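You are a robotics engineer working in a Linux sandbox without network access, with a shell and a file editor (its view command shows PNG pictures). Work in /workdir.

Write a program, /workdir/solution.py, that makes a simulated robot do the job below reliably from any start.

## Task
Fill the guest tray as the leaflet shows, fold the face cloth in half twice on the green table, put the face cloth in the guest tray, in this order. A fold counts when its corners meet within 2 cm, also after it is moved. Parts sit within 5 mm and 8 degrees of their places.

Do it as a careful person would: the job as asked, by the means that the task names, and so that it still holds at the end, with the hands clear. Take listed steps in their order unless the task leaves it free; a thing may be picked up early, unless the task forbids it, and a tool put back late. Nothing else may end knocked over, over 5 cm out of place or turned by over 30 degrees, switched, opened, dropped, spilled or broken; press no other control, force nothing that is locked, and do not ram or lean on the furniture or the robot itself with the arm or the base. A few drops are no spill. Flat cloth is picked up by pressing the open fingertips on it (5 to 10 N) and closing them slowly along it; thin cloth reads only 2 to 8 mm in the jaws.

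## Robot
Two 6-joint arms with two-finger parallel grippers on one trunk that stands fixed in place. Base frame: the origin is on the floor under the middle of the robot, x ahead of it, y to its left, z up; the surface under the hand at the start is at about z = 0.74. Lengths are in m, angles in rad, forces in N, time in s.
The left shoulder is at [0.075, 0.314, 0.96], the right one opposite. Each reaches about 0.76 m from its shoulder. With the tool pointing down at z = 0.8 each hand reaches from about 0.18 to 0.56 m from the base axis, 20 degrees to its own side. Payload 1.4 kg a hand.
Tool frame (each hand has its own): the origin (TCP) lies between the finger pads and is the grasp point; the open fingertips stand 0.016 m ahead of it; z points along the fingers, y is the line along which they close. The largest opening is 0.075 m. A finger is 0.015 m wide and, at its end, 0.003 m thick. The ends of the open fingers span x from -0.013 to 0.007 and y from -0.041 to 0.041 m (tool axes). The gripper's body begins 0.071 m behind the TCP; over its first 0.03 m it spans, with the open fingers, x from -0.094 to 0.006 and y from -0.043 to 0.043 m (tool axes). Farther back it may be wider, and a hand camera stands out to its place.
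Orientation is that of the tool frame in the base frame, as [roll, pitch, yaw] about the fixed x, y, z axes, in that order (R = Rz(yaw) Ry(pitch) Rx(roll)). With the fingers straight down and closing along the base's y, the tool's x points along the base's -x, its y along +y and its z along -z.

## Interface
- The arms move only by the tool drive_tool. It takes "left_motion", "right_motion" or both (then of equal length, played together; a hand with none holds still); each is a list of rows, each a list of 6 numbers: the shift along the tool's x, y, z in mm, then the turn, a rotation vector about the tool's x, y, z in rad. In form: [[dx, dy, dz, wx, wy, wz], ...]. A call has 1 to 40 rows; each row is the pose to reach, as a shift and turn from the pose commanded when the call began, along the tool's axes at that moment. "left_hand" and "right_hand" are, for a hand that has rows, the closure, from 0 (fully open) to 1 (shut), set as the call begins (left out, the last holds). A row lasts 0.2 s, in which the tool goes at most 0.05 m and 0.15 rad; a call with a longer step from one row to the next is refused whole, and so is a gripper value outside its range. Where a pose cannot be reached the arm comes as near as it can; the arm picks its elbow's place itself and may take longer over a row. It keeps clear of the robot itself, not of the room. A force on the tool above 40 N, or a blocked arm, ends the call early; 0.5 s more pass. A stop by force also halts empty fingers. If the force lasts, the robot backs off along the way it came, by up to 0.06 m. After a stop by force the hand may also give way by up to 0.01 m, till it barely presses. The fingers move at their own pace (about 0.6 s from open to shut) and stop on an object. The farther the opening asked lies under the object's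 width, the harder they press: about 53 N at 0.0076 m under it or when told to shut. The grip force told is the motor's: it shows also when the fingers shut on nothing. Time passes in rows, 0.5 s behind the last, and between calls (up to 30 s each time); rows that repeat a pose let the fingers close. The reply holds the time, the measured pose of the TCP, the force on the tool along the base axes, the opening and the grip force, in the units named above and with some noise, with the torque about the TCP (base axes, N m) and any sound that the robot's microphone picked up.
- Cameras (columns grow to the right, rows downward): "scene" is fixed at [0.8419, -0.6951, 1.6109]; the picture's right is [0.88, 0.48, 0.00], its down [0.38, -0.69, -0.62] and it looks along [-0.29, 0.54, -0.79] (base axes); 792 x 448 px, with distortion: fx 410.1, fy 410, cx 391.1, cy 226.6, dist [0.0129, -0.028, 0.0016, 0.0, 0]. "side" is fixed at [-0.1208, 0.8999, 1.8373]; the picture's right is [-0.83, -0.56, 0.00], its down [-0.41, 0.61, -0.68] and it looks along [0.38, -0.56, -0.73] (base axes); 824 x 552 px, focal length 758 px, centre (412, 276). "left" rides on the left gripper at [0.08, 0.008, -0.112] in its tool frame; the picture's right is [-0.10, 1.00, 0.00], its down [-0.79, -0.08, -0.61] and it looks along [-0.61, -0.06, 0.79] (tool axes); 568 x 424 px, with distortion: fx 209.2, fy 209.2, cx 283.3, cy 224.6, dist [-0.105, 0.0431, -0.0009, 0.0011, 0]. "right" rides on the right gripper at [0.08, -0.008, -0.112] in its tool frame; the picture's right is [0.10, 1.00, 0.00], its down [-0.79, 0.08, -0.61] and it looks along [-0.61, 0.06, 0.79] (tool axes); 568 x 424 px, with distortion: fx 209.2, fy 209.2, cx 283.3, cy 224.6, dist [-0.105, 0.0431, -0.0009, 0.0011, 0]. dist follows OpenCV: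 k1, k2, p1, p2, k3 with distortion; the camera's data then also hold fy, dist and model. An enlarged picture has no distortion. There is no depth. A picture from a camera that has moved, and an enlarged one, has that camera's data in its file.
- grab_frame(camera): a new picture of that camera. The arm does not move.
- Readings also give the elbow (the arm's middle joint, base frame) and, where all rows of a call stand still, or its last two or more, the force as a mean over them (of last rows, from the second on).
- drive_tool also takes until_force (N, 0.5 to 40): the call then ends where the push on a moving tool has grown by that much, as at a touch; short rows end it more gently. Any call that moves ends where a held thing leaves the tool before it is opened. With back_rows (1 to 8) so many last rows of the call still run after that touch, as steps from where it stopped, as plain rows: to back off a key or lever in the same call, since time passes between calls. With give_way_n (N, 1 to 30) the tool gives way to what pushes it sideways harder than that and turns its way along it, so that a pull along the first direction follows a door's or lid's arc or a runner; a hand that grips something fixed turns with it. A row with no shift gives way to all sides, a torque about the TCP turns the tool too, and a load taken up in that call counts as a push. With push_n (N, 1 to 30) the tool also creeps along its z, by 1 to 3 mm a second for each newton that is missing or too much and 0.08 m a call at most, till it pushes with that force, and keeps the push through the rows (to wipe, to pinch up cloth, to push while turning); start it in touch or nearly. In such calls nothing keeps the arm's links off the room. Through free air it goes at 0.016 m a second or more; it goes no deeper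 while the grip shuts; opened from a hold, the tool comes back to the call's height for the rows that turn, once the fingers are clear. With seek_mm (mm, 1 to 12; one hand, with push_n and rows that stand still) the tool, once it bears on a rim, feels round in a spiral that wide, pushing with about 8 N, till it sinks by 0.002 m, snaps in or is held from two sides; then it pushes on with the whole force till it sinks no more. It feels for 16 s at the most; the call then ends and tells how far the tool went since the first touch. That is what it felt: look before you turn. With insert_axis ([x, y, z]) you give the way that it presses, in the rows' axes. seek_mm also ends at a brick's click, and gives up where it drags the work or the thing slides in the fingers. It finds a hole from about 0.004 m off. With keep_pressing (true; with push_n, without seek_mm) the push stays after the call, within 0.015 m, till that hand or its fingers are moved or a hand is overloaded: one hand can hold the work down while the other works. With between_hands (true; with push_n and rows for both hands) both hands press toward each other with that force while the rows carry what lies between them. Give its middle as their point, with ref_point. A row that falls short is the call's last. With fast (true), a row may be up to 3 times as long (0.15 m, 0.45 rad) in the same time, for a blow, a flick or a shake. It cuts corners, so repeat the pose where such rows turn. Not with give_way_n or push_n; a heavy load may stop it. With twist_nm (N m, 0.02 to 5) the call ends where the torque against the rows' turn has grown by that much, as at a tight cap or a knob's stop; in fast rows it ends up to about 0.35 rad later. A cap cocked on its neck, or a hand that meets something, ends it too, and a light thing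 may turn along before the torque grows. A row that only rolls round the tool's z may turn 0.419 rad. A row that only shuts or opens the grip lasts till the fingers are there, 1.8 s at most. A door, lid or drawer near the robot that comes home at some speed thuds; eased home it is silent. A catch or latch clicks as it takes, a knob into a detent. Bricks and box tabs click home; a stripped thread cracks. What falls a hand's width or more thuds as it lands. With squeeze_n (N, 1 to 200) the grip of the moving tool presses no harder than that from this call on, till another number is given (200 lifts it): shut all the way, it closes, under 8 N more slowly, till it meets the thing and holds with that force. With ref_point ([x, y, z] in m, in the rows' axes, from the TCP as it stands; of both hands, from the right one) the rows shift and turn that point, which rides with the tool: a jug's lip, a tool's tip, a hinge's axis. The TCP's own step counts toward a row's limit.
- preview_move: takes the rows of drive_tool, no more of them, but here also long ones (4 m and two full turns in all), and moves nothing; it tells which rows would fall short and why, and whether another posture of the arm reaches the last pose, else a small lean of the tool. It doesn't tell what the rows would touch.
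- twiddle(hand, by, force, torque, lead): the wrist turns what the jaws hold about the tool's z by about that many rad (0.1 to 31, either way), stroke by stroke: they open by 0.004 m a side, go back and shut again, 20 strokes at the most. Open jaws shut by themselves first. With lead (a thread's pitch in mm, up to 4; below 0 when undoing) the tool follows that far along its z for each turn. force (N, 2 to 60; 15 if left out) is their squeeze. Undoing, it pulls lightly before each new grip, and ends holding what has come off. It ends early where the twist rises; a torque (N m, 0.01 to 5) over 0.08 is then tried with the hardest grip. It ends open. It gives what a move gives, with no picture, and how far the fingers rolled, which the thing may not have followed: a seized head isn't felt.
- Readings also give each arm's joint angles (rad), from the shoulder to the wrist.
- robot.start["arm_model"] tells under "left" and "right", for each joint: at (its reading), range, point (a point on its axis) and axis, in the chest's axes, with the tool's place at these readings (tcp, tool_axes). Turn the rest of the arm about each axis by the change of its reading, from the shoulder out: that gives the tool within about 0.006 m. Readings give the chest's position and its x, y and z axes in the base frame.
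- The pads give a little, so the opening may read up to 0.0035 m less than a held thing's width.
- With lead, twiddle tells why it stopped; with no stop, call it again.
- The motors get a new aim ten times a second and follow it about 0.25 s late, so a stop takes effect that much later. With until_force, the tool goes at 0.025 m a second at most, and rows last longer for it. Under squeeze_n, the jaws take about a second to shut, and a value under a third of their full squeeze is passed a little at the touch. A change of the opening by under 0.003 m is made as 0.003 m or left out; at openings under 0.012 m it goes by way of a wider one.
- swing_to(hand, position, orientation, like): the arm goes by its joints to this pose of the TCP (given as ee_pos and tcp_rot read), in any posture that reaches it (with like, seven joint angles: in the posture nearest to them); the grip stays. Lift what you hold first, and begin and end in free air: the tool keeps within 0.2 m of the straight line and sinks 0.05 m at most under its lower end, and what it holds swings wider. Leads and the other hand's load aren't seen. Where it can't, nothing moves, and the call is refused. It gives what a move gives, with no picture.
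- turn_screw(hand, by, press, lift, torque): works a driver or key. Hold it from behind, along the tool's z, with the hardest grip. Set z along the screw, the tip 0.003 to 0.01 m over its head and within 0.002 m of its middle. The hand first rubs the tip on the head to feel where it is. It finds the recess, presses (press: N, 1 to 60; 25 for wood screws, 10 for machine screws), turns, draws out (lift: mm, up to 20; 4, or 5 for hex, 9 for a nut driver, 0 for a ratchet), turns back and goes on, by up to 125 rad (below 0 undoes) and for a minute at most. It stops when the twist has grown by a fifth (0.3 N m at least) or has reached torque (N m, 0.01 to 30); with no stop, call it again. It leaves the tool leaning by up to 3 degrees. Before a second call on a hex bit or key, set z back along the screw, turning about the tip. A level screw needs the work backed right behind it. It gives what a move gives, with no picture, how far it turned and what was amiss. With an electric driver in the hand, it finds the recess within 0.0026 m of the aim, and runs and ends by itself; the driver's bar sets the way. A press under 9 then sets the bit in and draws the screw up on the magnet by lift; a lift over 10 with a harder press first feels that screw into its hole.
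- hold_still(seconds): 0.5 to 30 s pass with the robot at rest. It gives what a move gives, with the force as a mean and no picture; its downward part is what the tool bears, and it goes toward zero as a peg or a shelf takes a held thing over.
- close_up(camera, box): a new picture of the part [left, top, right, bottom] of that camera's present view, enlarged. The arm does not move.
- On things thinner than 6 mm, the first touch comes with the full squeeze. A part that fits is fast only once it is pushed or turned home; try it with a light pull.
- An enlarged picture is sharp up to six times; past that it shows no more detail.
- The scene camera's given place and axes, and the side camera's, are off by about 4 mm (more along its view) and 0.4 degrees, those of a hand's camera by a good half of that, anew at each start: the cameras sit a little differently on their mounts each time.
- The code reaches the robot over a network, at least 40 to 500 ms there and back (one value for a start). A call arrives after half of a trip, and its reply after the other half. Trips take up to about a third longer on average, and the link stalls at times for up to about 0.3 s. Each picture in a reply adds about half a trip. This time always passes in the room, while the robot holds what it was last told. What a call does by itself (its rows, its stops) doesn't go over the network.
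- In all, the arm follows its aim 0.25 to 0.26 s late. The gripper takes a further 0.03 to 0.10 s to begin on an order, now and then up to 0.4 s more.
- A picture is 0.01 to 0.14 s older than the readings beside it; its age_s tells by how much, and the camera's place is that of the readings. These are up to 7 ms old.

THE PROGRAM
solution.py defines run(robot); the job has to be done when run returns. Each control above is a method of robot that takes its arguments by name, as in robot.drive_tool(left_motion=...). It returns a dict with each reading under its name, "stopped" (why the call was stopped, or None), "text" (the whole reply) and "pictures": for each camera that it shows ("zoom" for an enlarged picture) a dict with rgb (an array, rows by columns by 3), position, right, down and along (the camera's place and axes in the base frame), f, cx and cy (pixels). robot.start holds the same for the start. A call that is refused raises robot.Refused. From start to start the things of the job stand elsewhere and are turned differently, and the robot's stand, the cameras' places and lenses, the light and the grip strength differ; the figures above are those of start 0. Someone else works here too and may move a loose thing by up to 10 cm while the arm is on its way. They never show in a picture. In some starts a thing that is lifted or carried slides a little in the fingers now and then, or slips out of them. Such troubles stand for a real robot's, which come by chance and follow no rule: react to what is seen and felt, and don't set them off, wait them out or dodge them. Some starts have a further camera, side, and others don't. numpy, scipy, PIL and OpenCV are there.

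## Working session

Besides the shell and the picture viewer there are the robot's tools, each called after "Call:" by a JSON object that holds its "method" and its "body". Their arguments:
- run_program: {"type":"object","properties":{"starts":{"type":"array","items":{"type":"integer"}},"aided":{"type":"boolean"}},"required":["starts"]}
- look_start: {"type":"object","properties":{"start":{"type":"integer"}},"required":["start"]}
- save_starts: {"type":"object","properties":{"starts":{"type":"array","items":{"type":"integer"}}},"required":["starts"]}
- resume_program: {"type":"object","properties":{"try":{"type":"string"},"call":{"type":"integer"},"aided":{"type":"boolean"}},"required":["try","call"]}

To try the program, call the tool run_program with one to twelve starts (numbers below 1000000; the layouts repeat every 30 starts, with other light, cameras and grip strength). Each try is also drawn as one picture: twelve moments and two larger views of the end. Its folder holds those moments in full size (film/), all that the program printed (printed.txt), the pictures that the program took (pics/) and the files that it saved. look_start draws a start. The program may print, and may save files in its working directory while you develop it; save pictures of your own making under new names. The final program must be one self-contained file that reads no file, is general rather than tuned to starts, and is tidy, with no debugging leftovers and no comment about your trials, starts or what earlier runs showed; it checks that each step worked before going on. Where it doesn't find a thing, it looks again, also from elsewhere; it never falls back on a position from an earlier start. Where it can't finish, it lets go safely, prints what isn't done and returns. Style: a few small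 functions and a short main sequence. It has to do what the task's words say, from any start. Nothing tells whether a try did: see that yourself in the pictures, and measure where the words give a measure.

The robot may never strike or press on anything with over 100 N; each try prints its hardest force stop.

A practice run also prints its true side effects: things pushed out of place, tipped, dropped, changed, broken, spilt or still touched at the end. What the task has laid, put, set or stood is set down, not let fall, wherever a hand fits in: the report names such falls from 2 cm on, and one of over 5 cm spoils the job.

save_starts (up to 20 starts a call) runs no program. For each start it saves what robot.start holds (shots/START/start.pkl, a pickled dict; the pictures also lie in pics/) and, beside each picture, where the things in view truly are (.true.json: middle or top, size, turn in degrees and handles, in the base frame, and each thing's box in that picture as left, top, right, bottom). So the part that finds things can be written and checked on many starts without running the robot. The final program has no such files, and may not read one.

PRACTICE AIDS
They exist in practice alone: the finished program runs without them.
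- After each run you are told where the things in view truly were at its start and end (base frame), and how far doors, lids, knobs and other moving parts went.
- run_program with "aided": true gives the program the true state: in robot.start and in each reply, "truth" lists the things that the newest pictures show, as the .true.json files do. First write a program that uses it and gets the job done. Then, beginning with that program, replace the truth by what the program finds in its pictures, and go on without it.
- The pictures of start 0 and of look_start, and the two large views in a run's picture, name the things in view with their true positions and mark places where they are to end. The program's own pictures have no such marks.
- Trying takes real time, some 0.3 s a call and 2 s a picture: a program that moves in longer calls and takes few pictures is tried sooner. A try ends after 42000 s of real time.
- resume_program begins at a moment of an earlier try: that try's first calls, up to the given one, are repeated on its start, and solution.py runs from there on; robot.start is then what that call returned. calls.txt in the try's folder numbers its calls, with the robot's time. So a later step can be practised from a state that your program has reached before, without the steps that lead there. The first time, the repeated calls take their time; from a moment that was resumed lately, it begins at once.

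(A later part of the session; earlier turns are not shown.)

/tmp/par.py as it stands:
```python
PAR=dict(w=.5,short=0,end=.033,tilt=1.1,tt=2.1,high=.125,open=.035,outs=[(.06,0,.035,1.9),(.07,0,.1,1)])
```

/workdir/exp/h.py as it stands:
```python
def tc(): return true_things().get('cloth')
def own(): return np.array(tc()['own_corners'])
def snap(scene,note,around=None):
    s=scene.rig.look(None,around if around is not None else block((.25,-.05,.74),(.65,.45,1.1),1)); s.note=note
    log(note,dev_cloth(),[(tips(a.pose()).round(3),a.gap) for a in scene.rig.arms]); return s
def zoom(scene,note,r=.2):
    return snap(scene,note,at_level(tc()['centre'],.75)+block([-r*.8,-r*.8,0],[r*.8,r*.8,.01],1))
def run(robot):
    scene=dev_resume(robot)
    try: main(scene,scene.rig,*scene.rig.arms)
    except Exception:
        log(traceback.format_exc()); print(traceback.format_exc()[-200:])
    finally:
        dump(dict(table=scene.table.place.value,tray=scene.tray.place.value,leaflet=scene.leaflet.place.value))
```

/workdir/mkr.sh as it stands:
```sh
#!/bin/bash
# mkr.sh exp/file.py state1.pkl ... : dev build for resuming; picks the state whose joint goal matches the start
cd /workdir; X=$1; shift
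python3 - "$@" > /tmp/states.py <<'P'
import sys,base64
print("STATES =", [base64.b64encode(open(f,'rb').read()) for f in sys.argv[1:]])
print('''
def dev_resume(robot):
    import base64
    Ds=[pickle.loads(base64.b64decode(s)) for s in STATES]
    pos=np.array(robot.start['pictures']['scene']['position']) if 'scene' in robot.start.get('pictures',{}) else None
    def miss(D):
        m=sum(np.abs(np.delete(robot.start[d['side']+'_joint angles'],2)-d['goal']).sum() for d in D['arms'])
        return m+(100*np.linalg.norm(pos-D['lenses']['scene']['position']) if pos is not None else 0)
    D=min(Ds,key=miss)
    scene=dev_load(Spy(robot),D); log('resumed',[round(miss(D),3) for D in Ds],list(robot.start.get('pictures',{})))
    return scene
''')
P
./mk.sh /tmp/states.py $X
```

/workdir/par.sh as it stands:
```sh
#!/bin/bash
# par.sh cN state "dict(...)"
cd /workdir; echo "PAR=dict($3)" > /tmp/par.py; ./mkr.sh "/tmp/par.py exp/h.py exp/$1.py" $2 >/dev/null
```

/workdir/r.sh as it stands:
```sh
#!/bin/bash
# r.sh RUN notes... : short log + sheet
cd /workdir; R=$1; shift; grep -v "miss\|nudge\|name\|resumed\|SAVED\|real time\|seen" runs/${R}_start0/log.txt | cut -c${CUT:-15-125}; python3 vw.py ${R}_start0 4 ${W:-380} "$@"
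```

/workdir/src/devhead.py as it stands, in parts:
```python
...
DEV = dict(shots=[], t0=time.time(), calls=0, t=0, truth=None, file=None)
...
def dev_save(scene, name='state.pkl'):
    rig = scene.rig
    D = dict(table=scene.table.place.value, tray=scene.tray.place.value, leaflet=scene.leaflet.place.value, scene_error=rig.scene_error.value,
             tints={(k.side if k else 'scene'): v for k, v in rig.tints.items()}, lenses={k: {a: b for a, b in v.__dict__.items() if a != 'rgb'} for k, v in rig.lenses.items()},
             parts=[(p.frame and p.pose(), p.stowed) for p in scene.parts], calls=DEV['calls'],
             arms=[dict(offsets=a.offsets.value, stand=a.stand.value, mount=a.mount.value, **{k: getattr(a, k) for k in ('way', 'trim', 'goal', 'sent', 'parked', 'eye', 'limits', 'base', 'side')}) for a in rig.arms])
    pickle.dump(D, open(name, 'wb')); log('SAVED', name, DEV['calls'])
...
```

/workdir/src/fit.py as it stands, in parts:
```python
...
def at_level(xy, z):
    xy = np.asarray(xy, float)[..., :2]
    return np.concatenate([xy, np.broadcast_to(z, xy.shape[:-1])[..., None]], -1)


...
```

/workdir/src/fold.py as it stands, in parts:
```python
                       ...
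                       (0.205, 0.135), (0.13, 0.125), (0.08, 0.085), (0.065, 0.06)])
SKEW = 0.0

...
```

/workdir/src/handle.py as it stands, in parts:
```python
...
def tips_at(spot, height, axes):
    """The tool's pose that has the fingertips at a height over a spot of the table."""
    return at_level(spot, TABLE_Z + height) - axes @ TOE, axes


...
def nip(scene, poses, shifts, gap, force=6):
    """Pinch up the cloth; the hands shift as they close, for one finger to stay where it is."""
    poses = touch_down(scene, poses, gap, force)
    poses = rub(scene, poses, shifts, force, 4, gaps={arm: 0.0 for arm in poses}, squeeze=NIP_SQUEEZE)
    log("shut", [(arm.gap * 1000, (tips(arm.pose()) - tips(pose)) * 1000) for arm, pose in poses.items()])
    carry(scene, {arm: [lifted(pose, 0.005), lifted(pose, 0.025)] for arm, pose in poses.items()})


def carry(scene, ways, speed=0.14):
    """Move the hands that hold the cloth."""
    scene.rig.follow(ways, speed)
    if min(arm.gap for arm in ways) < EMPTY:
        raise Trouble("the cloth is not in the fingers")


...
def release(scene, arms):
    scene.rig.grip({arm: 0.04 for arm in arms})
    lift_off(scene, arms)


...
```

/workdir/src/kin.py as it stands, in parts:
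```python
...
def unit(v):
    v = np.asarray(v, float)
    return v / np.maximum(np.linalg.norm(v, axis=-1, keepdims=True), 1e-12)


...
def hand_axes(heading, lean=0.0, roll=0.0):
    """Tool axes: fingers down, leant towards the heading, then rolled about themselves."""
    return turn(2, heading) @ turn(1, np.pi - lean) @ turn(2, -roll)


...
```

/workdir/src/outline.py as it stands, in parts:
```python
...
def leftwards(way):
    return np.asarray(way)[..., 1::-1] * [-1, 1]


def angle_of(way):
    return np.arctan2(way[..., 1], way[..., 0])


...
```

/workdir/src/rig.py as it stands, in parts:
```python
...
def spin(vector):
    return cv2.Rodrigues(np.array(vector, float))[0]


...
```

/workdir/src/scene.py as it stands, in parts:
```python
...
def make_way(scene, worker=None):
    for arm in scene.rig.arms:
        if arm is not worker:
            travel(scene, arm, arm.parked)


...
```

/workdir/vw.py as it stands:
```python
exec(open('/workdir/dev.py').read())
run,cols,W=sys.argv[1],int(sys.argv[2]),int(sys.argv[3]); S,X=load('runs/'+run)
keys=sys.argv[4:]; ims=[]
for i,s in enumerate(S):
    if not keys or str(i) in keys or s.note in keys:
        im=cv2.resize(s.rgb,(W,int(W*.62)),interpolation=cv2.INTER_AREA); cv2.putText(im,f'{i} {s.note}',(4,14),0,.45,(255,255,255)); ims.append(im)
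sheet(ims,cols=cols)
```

Call:
{"method": "resume_program", "body": {"try": "040_start0", "call": 283, "aided": true}}

```text
start 0: the program ran to its end; ended at 607 s after 29 calls; force stops 0; side effects: none; picture: runs/043_start0/film.png
truly, at the start (base frame, m): guest tray middle [0.494, -0.181, 0.753], turned 104.0 degrees; round soap dish middle [0.315, 0.438, 0.751], turned 122.0 degrees; round honey soap middle [0.547, 0.342, 0.754], turned -68.0 degrees; hand salve pot middle [0.645, 0.225, 0.761], turned -125.0 degrees; votive candle middle [0.38, 0.326, 0.765], turned -129.0 degrees; lip balm tube middle [0.373, 0.241, 0.773], turned -109.0 degrees; face cloth middle [0.483, 0.064, 0.763], its own corners [[0.505, 0.058, 0.743], [0.509, -0.043, 0.747], [0.458, 0.081, 0.798], [0.541, 0.178, 0.743]], 24% lying open; green table top [0.61, 0.05, 0.74], turned -90.0 degrees; guest tray top [0.545, -0.169, 0.746], turned 104.0 degrees
truly, at the end (base frame, m): guest tray middle [0.494, -0.181, 0.753], turned 104.0 degrees; round soap dish middle [0.412, -0.264, 0.757], turned -18.0 degrees; round honey soap middle [0.413, -0.264, 0.766], turned -157.0 degrees; hand salve pot middle [0.368, -0.19, 0.767], turned -153.0 degrees; votive candle middle [0.397, -0.129, 0.771], turned 158.0 degrees; lip balm tube middle [0.425, -0.19, 0.779], turned 177.0 degrees; face cloth middle [0.369, 0.265, 0.752], its own corners [[0.297, 0.313, 0.743], [0.312, 0.358, 0.748], [0.327, 0.371, 0.743], [0.302, 0.312, 0.749]], 30% lying open; green table top [0.61, 0.05, 0.74], turned -90.0 degrees; guest tray top [0.545, -0.169, 0.746], turned 104.0 degrees
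```

```bash
cd /workdir && ./r.sh 043 held open flip
```

```text
 [[0.2773, 0.0209], [0.4226, 0.011], [0.4316, 0.3099], [0.2884, 0.3125]] [0.1457, 0.2991, 0.1432, 0.2918] [0.00
 free True
 pressed [[[350.3713, 28.9431, 1.635], [-4.0628, -1.087, 0.7782], [1.6, -1.3, 10.3]]]
 shut [[11.8, [-3.202, -4.1341, 2.2447]]]
 held [[[289, 309, 3], [334, 278, 61], [318, 350, 40], [295, 308, 9]], 0.26] [[[0.362, 0.313, 0.772], 0.0047], 
 open [[[289, 308, 3], [303, 356, 14], [323, 369, 3], [295, 308, 9]], 0.28] [[[0.363, 0.314, 0.772], 0.0347], [
 free True
 flip [[[288, 308, 3], [299, 354, 8], [316, 369, 3], [294, 307, 9]], 0.3] [[[0.266, 0.359, 1.043], 0.0347], [[0
 pressed [[[360.6864, 331.2005, 3.2974], [-5.2108, -0.5332, 1.5803], [-0.4, 0.4, 8.8]]]
 flip [[[297, 313, 3], [312, 358, 8], [327, 371, 3], [302, 312, 9]], 0.3] [[[0.266, 0.358, 1.044], 0.075], [[0.
```

View /workdir/v/s.png

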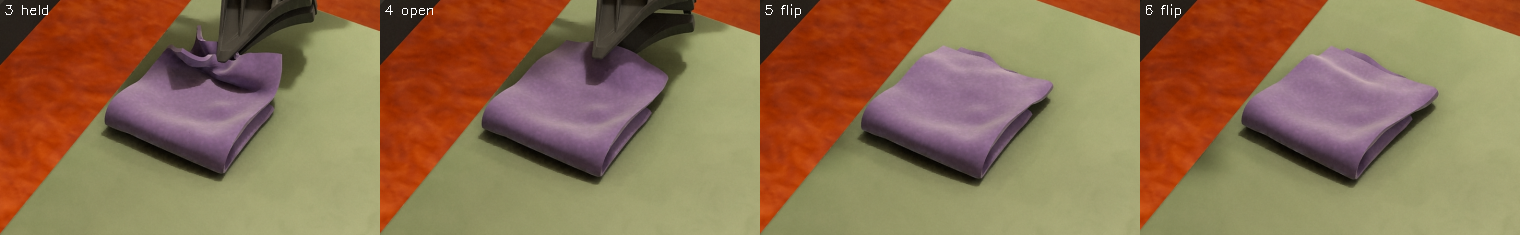

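```bash
cd /workdir && grep SAVED runs/043_start0/log.txt
cat > exp/d4.py <<'E'
def main(scene,rig,L,R):
    snap(scene,'x'); O=own()[:,:2]; u=unit([.035,1]); v=-leftwards(u); gap=PAR.get('gap',.05); DEV['whys']=1
    top,bot=(O[1]+O[2])/2,(O[0]+O[3])/2
    held=O[2]+PAR.get('w',.045)*v-PAR.get('bite',.038)*u; ax=spin(at_level(v,0.)*-.08)@hand_axes(angle_of(v),.05)
    nip(scene,{L:tips_at(held+u*gap/2,0,ax)},{L:-u*.4*gap},gap,7); zoom(scene,'held',.12)
    g=held+bot-top
    carry(scene,{L:[tips_at(g+a*u,h,ax) for a,h in PAR.get('path',[(.04,.045),(.01,.07),(-.015,.06),(-.005,.045),(-.005,.045)])]},.08); zoom(scene,'held',.12)
    carry(scene,{L:[tips_at(g,h,ax) for h in (.03,.02,.02)]},.06); zoom(scene,'held',.12)
    release(scene,[L]); make_way(scene); zoom(scene,'flip',.12); dev_save(scene,'fold2.pkl')
E
./par.sh d4 runs/043_start0/flip.pkl "";  python3 dry.py 043_start0 5 300 | grep "free\|Troub\|why\|SAVED\|Error" | head
```

```text
[c303 t587 p5] SAVED flip.pkl 303
[c312 t607 p6] SAVED iron.pkl 312
[c321 t22 p4] SAVED fold2.pkl 321
```

Call:
{"method": "resume_program", "body": {"try": "043_start0", "call": 303, "aided": true}}

```text
start 0: the program ran to its end; ended at 611 s after 16 calls; force stops 0; side effects: none; picture: runs/044_start0/film.png
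truly, at the start (base frame, m): guest tray middle [0.494, -0.181, 0.753], turned 104.0 degrees; round soap dish middle [0.315, 0.438, 0.751], turned 122.0 degrees; round honey soap middle [0.547, 0.342, 0.754], turned -68.0 degrees; hand salve pot middle [0.645, 0.225, 0.761], turned -125.0 degrees; votive candle middle [0.38, 0.326, 0.765], turned -129.0 degrees; lip balm tube middle [0.373, 0.241, 0.773], turned -109.0 degrees; face cloth middle [0.483, 0.064, 0.763], its own corners [[0.505, 0.058, 0.743], [0.509, -0.043, 0.747], [0.458, 0.081, 0.798], [0.541, 0.178, 0.743]], 24% lying open; green table top [0.61, 0.05, 0.74], turned -90.0 degrees; guest tray top [0.545, -0.169, 0.746], turned 104.0 degrees
truly, at the end (base frame, m): guest tray middle [0.494, -0.181, 0.753], turned 104.0 degrees; round soap dish middle [0.412, -0.264, 0.757], turned -18.0 degrees; round honey soap middle [0.413, -0.264, 0.766], turned -157.0 degrees; hand salve pot middle [0.368, -0.19, 0.767], turned -153.0 degrees; votive candle middle [0.397, -0.129, 0.771], turned 158.0 degrees; lip balm tube middle [0.425, -0.19, 0.779], turned 177.0 degrees; face cloth middle [0.358, 0.253, 0.757], its own corners [[0.286, 0.307, 0.743], [0.288, 0.231, 0.77], [0.292, 0.258, 0.779], [0.292, 0.307, 0.749]], 22% lying open; green table top [0.61, 0.05, 0.74], turned -90.0 degrees; guest tray top [0.545, -0.169, 0.746], turned 104.0 degrees
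```

```bash
cd /workdir && ./r.sh 044 held open flip
```

```text
 [[[288, 308, 3], [299, 354, 8], [316, 369, 3], [294, 307, 9]], 0.3] [[[0.266, 0.359, 1.043], 0.0347], [[0.26, 
 pressed [[[360.5177, 354.4339, 1.4606], [-3.5046, -0.3515, 0.5802], [0.3, 2.1, 12.2]]]
 shut [[13.0, [-4.0478, 1.7866, 2.2703]]]
 held [[[288, 309, 3], [312, 332, 54], [327, 347, 51], [294, 308, 9]], 0.26] [[[0.358, 0.335, 0.762], 0.0047], 
 held [[[286, 307, 3], [295, 254, 73], [308, 282, 70], [292, 307, 9]], 0.22] [[[0.341, 0.271, 0.783], 0.0047], 
 held [[[286, 307, 3], [300, 250, 56], [309, 275, 56], [292, 307, 9]], 0.22] [[[0.341, 0.274, 0.764], 0.0047], 
 flip [[[286, 307, 3], [288, 231, 30], [292, 258, 39], [292, 307, 9]], 0.22] [[[0.266, 0.358, 1.045], 0.0397], 
```

View /workdir/v/s.png

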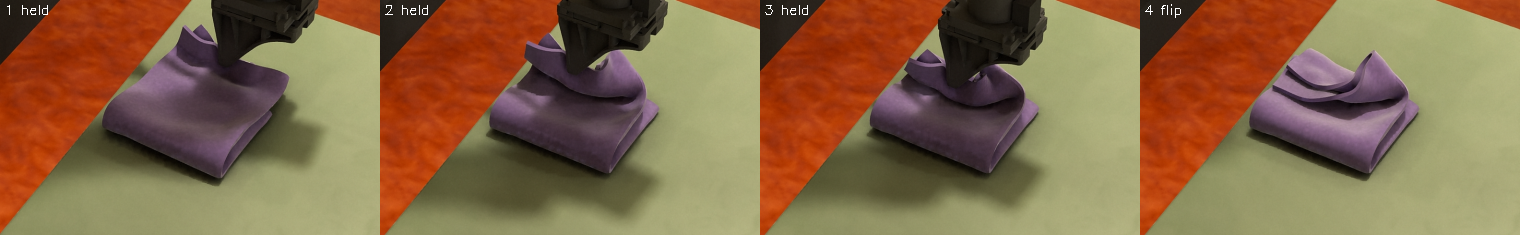

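```bash
cd /workdir
sed -i 's/^SKEW = 0.0/SKEW = 0.01/' src/fold.py; grep -n "SKEW" src/fold.py
./par.sh d3 runs/037_start0/flat.pkl "first=1,w=.5,short=.046,end=.038,tilt=1.1,tt=2.1,high=.11,open=.04,outs=[(.06,0,.04,1.9),(.07,0,.1,1)]"
```

```text
8:SKEW = 0.01
26:    goals = {arm: tips_at(corner + swerve[:2, :2] @ (nips[arm][3] - end) - SKEW * (along + SIDES[arm.side] * leftwards(along)),
```

```bash
cd /workdir && ls src exp && wc -l src/*.py
```

```text
exp:
base.py
c1.py
c10.py
c11.py
c12.py
c13.py
c14.py
c2.py
c3.py
c4.py
c5.py
c6.py
c7.py
c8.py
c9.py
cal1.py
cal2.py
cal3.py
cl.py
d1.py
d2.py
d3.py
d4.py
e1.py
e2.py
e3.py
e4.py
e5.py
flip1.py
h.py

src:
ORDER
cam.py
devhead.py
edge0.py
fit.py
fold.py
handle.py
kin.py
outline.py
parts.py
rig.py
scene.py
spread.py
stow.py
survey.py
things.py
    53 src/cam.py
    83 src/devhead.py
    63 src/edge0.py
   143 src/fit.py
    77 src/fold.py
   167 src/handle.py
    81 src/kin.py
   120 src/outline.py
   130 src/parts.py
   351 src/rig.py
   183 src/scene.py
   147 src/spread.py
   301 src/stow.py
    58 src/survey.py
   134 src/things.py
  2091 total
```

```bash
cd /workdir && cat src/fold.py src/handle.py && cat exp/d3.py exp/h.py par.sh mkr.sh r.sh
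```

```text
# --------------------------------------------------------- folding the cloth

HEM = 0.03
LAY_DOUBLE = np.array([(-0.04, 0.32), (-0.04, 0.31), (-0.04, 0.3), (0, 0.28), (0.06, 0.26), (0.12, 0.228), (0.175, 0.18),
                       (0.205, 0.135), (0.13, 0.125), (0.08, 0.085), (0.065, 0.06)])
SKEW = 0.01


def fold_first(scene, square):
    """Lift the flat cloth by its near corners, lay its far half down, and bring the corners on to the other two."""
    rig, ends, gap = scene.rig, square[[3, 0]], 0.03
    plan = plan_laying(scene, ends, gap, 0.024, [LAY_DOUBLE] * 2)
    if not plan:
        raise Trouble("the cloth is out of reach")
    nips, ways = plan
    take_edge(scene, nips, gap)
    carry(scene, {arm: way + way[-1:] * 2 for arm, way in ways.items()})
    corners = [sight_corner(scene, arm, work_place(scene) + [HEM, side * SIDE / 2], [0, -side], [1, 0], 0.003)
               for arm, side in zip(rig.arms, (1, -1))]
    along = unit(corners[1] - corners[0])
    if abs(np.linalg.norm(corners[1] - corners[0]) - SIDE + 0.005) > 0.015:
        raise Trouble("the lower half of the cloth does not lie flat")
    swerve = turn(2, angle_of(along) - angle_of(ends[1] - ends[0]))
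    goals = {arm: tips_at(corner + swerve[:2, :2] @ (nips[arm][3] - end) - SKEW * (along + SIDES[arm.side] * leftwards(along)),
                          0, swerve @ nips[arm][1][1]) for arm, corner, end in zip(rig.arms, corners, ends)}
    set_down(scene, goals, leftwards(along), 0.01)


def slide(scene, middle, goal, swerve):
    """Shift and turn the folded cloth on the table under the left hand's open fingertips."""
    arm = scene.rig.left
    shares = np.linspace(0, 1, 4 + int(max(abs(swerve) / 0.11, np.linalg.norm(goal - middle) / 0.014)))
    spots = middle + (goal - middle) * np.c_[shares * (2 - shares), shares ** 2]
    for lean, roll in itertools.product((0.0, 0.2, 0.4), (0, 0.5, -0.5)):
        way = [tips_at(spot, 0.006, hand_axes(arm.bearing(goal) + roll + (share - 0.5) * swerve, lean)) for spot, share in zip(spots, shares)]
        if is_free(scene, {arm: [lifted(way[0], HOVER), *way]}):
            sunk = touch_down(scene, {arm: lifted(way[0], -0.004)}, OPENING, 4)[arm][0] - way[0][0]
            scene.rig.play({arm: [pressing(arm, lifted(pose, sunk[2]), 4) for pose in way + way[-1:]]})
            return lift_off(scene, [arm])
    raise Trouble("the cloth is out of reach")


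def flip_end(scene, strip):
    """Turn the right end of the strip over on to its left end."""
    arm, gap, bite = scene.rig.left, PAR.get("gap", 0.05), PAR.get("bite", 0.038)
    along = unit(strip[3] - strip[0] + strip[2] - strip[1])
    across = at_level(-leftwards(along), 0.0)
    w = PAR.get("w", 0.45)
    held, end = strip[[0, 3]] * (1 - w) + strip[[1, 2]] * w + [bite * along, -PAR.get("short", 0.06) * along]

    def axes(angle):
        return spin(across * np.interp(angle, (0, PAR.get("tt", 2.0)), (0.08, -PAR.get("tilt", 1.3)))) @ hand_axes(angle_of(across), 0.3)

    def pose(angle):
        return tips_at(held + (end - held) * (1 - np.cos(angle)) / 2,
                       0.012 + (PAR.get("end", 0.07) - 0.012) * angle / np.pi + PAR.get("high", 0.09) * np.sin(angle), axes(angle))
    way = [pose(angle) for angle in np.linspace(0.3, np.pi, 14)]
    log("free", is_free(scene, {arm: way}))
    nip(scene, {arm: tips_at(held - along * gap / 2, 0, axes(0))}, {arm: along * 0.4 * gap}, gap, PAR.get("force", 8))
    carry(scene, {arm: way + way[-1:] * 2}, 0.12)
    zoom(scene, "held", 0.15)
    scene.rig.grip({arm: PAR.get("open", 0.035)})
    zoom(scene, "open", 0.15)
    outs = [tips_at(end + a * along + b * across[:2], h, axes(t)) for a, b, h, t in PAR["outs"]]
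    log("free", is_free(scene, {arm: outs}))
    scene.rig.follow({arm: outs}, 0.08)
    return end, along


def flatten(scene, spot, across, height):
    """Press a ridge down and stroke it out to both sides."""
    arm, pose = best_footing(scene, spot, across, OPENING, np.zeros(2))
    poses = touch_down(scene, {arm: lifted(pose, height)}, 0, PAR.get("iron", 2))
    rub(scene, poses, {arm: np.zeros(2)}, PAR.get("iron", 2), 2, gaps={arm: OPENING})
    lift_off(scene, [arm])


# -------------------------------------------------------- handling the cloth

TOE = np.array([0.002, 0.0, TIP])
STIFFNESS = np.array([90, 90, 90, 18, 14, 14])
NIP_SQUEEZE, EMPTY, WIDEST_ROLL = 25, 0.0007, 1.8


def tips_at(spot, height, axes):
    """The tool's pose that has the fingertips at a height over a spot of the table."""
    return at_level(spot, TABLE_Z + height) - axes @ TOE, axes


def tips(pose):
    return pose[0] + pose[1] @ TOE


def shifted(pose, way):
    return pose[0] + at_level(way, 0.0), pose[1]


def reaching(arm, spot, height, heading, lean=0.0):
    """The tool's pose over a spot that comes nearest to a heading and an outward lean."""
    roll = np.clip(heading - arm.bearing(spot), -WIDEST_ROLL, WIDEST_ROLL)
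    for more in sorted(np.arange(-0.9, 1.7, 0.04), key=abs):
        pose = tips_at(spot, height, hand_axes(arm.bearing(spot), lean + more, roll))
        if arm.solve(*pose, 0.12) is not None:
            return pose
    raise Trouble("a pose is out of reach")


def heading_of(arm, pose):
    """Where the hand's camera faces, as an angle near the arm's bearing."""
    return arm.bearing(pose[0]) + wrap(angle_of(pose[1][:, 1]) - np.pi / 2 - arm.bearing(pose[0]))


def footings(scene, arm, spot, across, gap):
    """The rating and the tool's pose for each way that the fingertips can stand level on a spot."""
    for way, lean in itertools.product((1, -1), (0.05, -0.2, 0.28, -0.42, 0.5, 0.7, 0.88)):
        pose = tips_at(spot, 0, hand_axes(angle_of(way * leftwards(across)), lean))
        rating = ease(arm, pose, 0.05)
        if rating is not None:
            rating -= lean ** 2 + crowding(scene, arm, lifted(pose, 0.003), None, gap)
            if rating > -np.inf:
                yield rating, pose


def is_free(scene, ways):
    """Whether the arms can go through equally many poses together and meet nothing but the table top."""
    ways = spaced({arm: [way[0], *way] for arm, way in ways.items()}, 0.05, 0.2)
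    paths = {arm: [arm.solve(*pose, 0.01) for pose in way] for arm, way in ways.items()}
    if any(q is None for path in paths.values() for q in path):
        dev_why("reach", [[i for i, q in enumerate(path) if q is None] for path in paths.values()])
        return False
    for arm, path in paths.items():
        other = scene.rig.other(arm)
        for i, q in enumerate(path):
            room = scene.room(arm, q, 0.03, neighbour=other.bulk(paths[other][i] if other in paths else other.goal))
            room[0, 1] = np.inf
            if room.min() < 0:
                dev_why(arm.side, i, len(path), np.unravel_index(room.argmin(), room.shape), room.min())
                return False
    return True


def pressing(arm, pose, force):
    """The posture to aim at for the fingertips to press down with a force at this pose."""
    q = arm.solve(*pose)
    if q is None:
        raise Trouble("a pose is out of reach")
    levers = jacobian(arm.side, q)
    lift = levers[2] + np.cross(levers[3:].T, pose[1] @ TOE)[:, 2]
    return np.clip(q - force * lift / STIFFNESS, *arm.limits.T)


def touch_down(scene, poses, gap, force):
    """Press the fingertips on the cloth at poses on the table; gives the poses at which they have met it."""
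    rig = scene.rig
    for arm, pose in poses.items():
        travel(scene, arm, arm.solve(*lifted(pose, HOVER)), max(gap, 1e-4))
    rig.follow({arm: [lifted(pose, 0.03)] * 3 for arm, pose in poses.items()}, 0.07)
    for arm, pose in poses.items():
        rig.settle(arm, lifted(pose, 0.03)[0], 0.0025, weights=(1, 1, 0.2), rounds=2)
    rig.follow({arm: [lifted(arm.aim(), -0.03)] * 2 for arm in poses}, 0.06)
    poses = {arm: lifted(pose, arm.pose()[0][2] - pose[0][2] - 0.002) for arm, pose in poses.items()}
    rig.play({arm: [pressing(arm, pose, share * force) for share in (0.5, 1, 1)] for arm, pose in poses.items()})
    log("pressed", [((tips(pose) - TABLE_Z * UP) * 1000, (tips(arm.pose()) - tips(pose)) * 1000, DEV["last"][arm.side + "_wrist_force"]) for arm, pose in poses.items()])
    return poses


def rub(scene, poses, shifts, force, rows, **grip):
    """Move pressing fingertips evenly along the table."""
    shares = [*np.linspace(0, 1, rows + 1)[1:], 1, 1]
    scene.rig.play({arm: [pressing(arm, shifted(pose, share * shifts[arm]), force) for share in shares]
                    for arm, pose in poses.items()}, **grip)
    return {arm: shifted(pose, shifts[arm]) for arm, pose in poses.items()}


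def nip(scene, poses, shifts, gap, force=6):
    """Pinch up the cloth; the hands shift as they close, for one finger to stay where it is."""
    poses = touch_down(scene, poses, gap, force)
    poses = rub(scene, poses, shifts, force, 4, gaps={arm: 0.0 for arm in poses}, squeeze=NIP_SQUEEZE)
    log("shut", [(arm.gap * 1000, (tips(arm.pose()) - tips(pose)) * 1000) for arm, pose in poses.items()])
    carry(scene, {arm: [lifted(pose, 0.005), lifted(pose, 0.025)] for arm, pose in poses.items()})


def carry(scene, ways, speed=0.14):
    """Move the hands that hold the cloth."""
    scene.rig.follow(ways, speed)
    if min(arm.gap for arm in ways) < EMPTY:
        raise Trouble("the cloth is not in the fingers")


def lift_off(scene, arms):
    scene.rig.follow({arm: [lifted(arm.pose(), 0.015), reaching(arm, tips(arm.pose()), 0.09, heading_of(arm, arm.pose()))]
                      for arm in arms}, 0.1)


def release(scene, arms):
    scene.rig.grip({arm: 0.04 for arm in arms})
    lift_off(scene, arms)


def set_down(scene, poses, inward, height):
    """Bring pinched points down at poses on the table, drawing the cloth straight behind them, and let go."""
    carry(scene, {arm: [lifted(shifted(pose, 0.012 * inward), height + 0.035), *[lifted(pose, height + 0.014)] * 3]
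                  for arm, pose in poses.items()}, 0.06)
    for arm, pose in poses.items():
        scene.rig.settle(arm, lifted(pose, height + 0.014)[0], 0.002, weights=(1, 1, 0.3))
    scene.rig.follow({arm: [lifted(arm.aim(), pose[0][2] + height - arm.pose()[0][2])] * 2 for arm, pose in poses.items()}, 0.05)
    log("set down", [(arm.pose()[0] - pose[0]) * 1000 for arm, pose in poses.items()])
    release(scene, poses)


def let_go(scene):
    """After a mishap, lower what the hands still hold of the cloth and take them away."""
    for arm in scene.rig.arms:
        spot, heading = tips(arm.pose()), heading_of(arm, arm.pose())
        if EMPTY < arm.gap < 0.028 and spot[2] > TABLE_Z + 0.04:
            with contextlib.suppress(Trouble):
                way = [reaching(arm, spot, height, heading) for height in np.linspace(spot[2] - TABLE_Z, 0.035, 5)]
                while way and not is_free(scene, {arm: [arm.aim(), *way]}):
                    way.pop()
                scene.rig.follow({arm: [arm.aim(), *way]})
        scene.rig.grip({arm: 0.04})
        if tips(arm.pose())[2] < TABLE_Z + 0.07:
            lift_off(scene, [arm])


def best_footing(scene, spot, across, gap, shift):
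    """The arm and the tool's pose that are best for pressing on a spot and moving on from there."""
    options = [(rating, arm, pose) for arm in scene.rig.arms for rating, pose in footings(scene, arm, spot, across, gap)
               if is_free(scene, {arm: [pose, shifted(pose, shift), lifted(shifted(pose, shift), 0.03)]})]
    if not options:
        raise Trouble("the cloth is out of reach")
    return max(options, key=first)[1:]


def smooth_out(scene, spot, way):
    """Hold the cloth down at a spot with one finger while the other strokes it the given way."""
    arm, pose = best_footing(scene, spot, way, OPENING, way * OPENING / 2)
    tilted = tips_at(spot, 0, spin(at_level(leftwards(way), 0.0) * -0.05) @ pose[1])
    poses = touch_down(scene, {arm: tilted}, 0, 3)
    for gap in np.linspace(0, OPENING, 4)[1:]:
        poses = rub(scene, poses, {arm: way * OPENING / 6}, 3, 1, gaps={arm: gap})
    lift_off(scene, [arm])
def main(scene,rig,L,R):
    if PAR.get('first'):
        fold_first(scene,spread(scene)); make_way(scene); dev_save(scene,'fold1.pkl')
    o=see_cloth(scene,.006); Q=quadrangle(o); log(Q,side_lengths(Q),shortfalls(o,Q))
    DEV['whys']=1
    end,along=flip_end(scene,Q); make_way(scene); zoom(scene,'flip',.13); dev_save(scene,'flip.pkl')
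    flatten(scene,end+.02*along,leftwards(along),.004); make_way(scene); zoom(scene,'flip',.13); dev_save(scene,'iron.pkl')
def tc(): return true_things().get('cloth')
def own(): return np.array(tc()['own_corners'])
def snap(scene,note,around=None):
    s=scene.rig.look(None,around if around is not None else block((.25,-.05,.74),(.65,.45,1.1),1)); s.note=note
    log(note,dev_cloth(),[(tips(a.pose()).round(3),a.gap) for a in scene.rig.arms]); return s
def zoom(scene,note,r=.2):
    return snap(scene,note,at_level(tc()['centre'],.75)+block([-r*.8,-r*.8,0],[r*.8,r*.8,.01],1))
def run(robot):
    scene=dev_resume(robot)
    try: main(scene,scene.rig,*scene.rig.arms)
    except Exception:
        log(traceback.format_exc()); print(traceback.format_exc()[-200:])
    finally:
        dump(dict(table=scene.table.place.value,tray=scene.tray.place.value,leaflet=scene.leaflet.place.value))
#!/bin/bash
# par.sh cN state "dict(...)"
cd /workdir; echo "PAR=dict($3)" > /tmp/par.py; ./mkr.sh "/tmp/par.py exp/h.py exp/$1.py" $2 >/dev/null
#!/bin/bash
# mkr.sh exp/file.py state1.pkl ... : dev build for resuming; picks the state whose joint goal matches the start
cd /workdir; X=$1; shift
python3 - "$@" > /tmp/states.py <<'P'
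import sys,base64
print("STATES =", [base64.b64encode(open(f,'rb').read()) for f in sys.argv[1:]])
print('''
def dev_resume(robot):
    import base64
    Ds=[pickle.loads(base64.b64decode(s)) for s in STATES]
    pos=np.array(robot.start['pictures']['scene']['position']) if 'scene' in robot.start.get('pictures',{}) else None
    def miss(D):
        m=sum(np.abs(np.delete(robot.start[d['side']+'_joint angles'],2)-d['goal']).sum() for d in D['arms'])
        return m+(100*np.linalg.norm(pos-D['lenses']['scene']['position']) if pos is not None else 0)
    D=min(Ds,key=miss)
    scene=dev_load(Spy(robot),D); log('resumed',[round(miss(D),3) for D in Ds],list(robot.start.get('pictures',{})))
    return scene
''')
P
./mk.sh /tmp/states.py $X
#!/bin/bash
# r.sh RUN notes... : short log + sheet
cd /workdir; R=$1; shift; grep -v "miss\|nudge\|name\|resumed\|SAVED\|real time\|seen" runs/${R}_start0/log.txt | cut -c${CUT:-15-125}; python3 vw.py ${R}_start0 4 ${W:-380} "$@"
```

```bash
cd /workdir && sed -i 's/- SKEW \* (along + SIDES\[arm.side\] \* leftwards(along)),/+ SKEW * (SIDES[arm.side] * leftwards(along) - along),/' src/fold.py && grep -n "SKEW" src/fold.py && ./par.sh d3 runs/037_start0/flat.pkl "first=1,w=.5,short=.046,end=.038,tilt=1.1,tt=2.1,high=.11,open=.04,outs=[(.06,0,.04,1.9),(.07,0,.1,1)]"
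```

```text
8:SKEW = 0.01
26:    goals = {arm: tips_at(corner + swerve[:2, :2] @ (nips[arm][3] - end) + SKEW * (SIDES[arm.side] * leftwards(along) - along),
```

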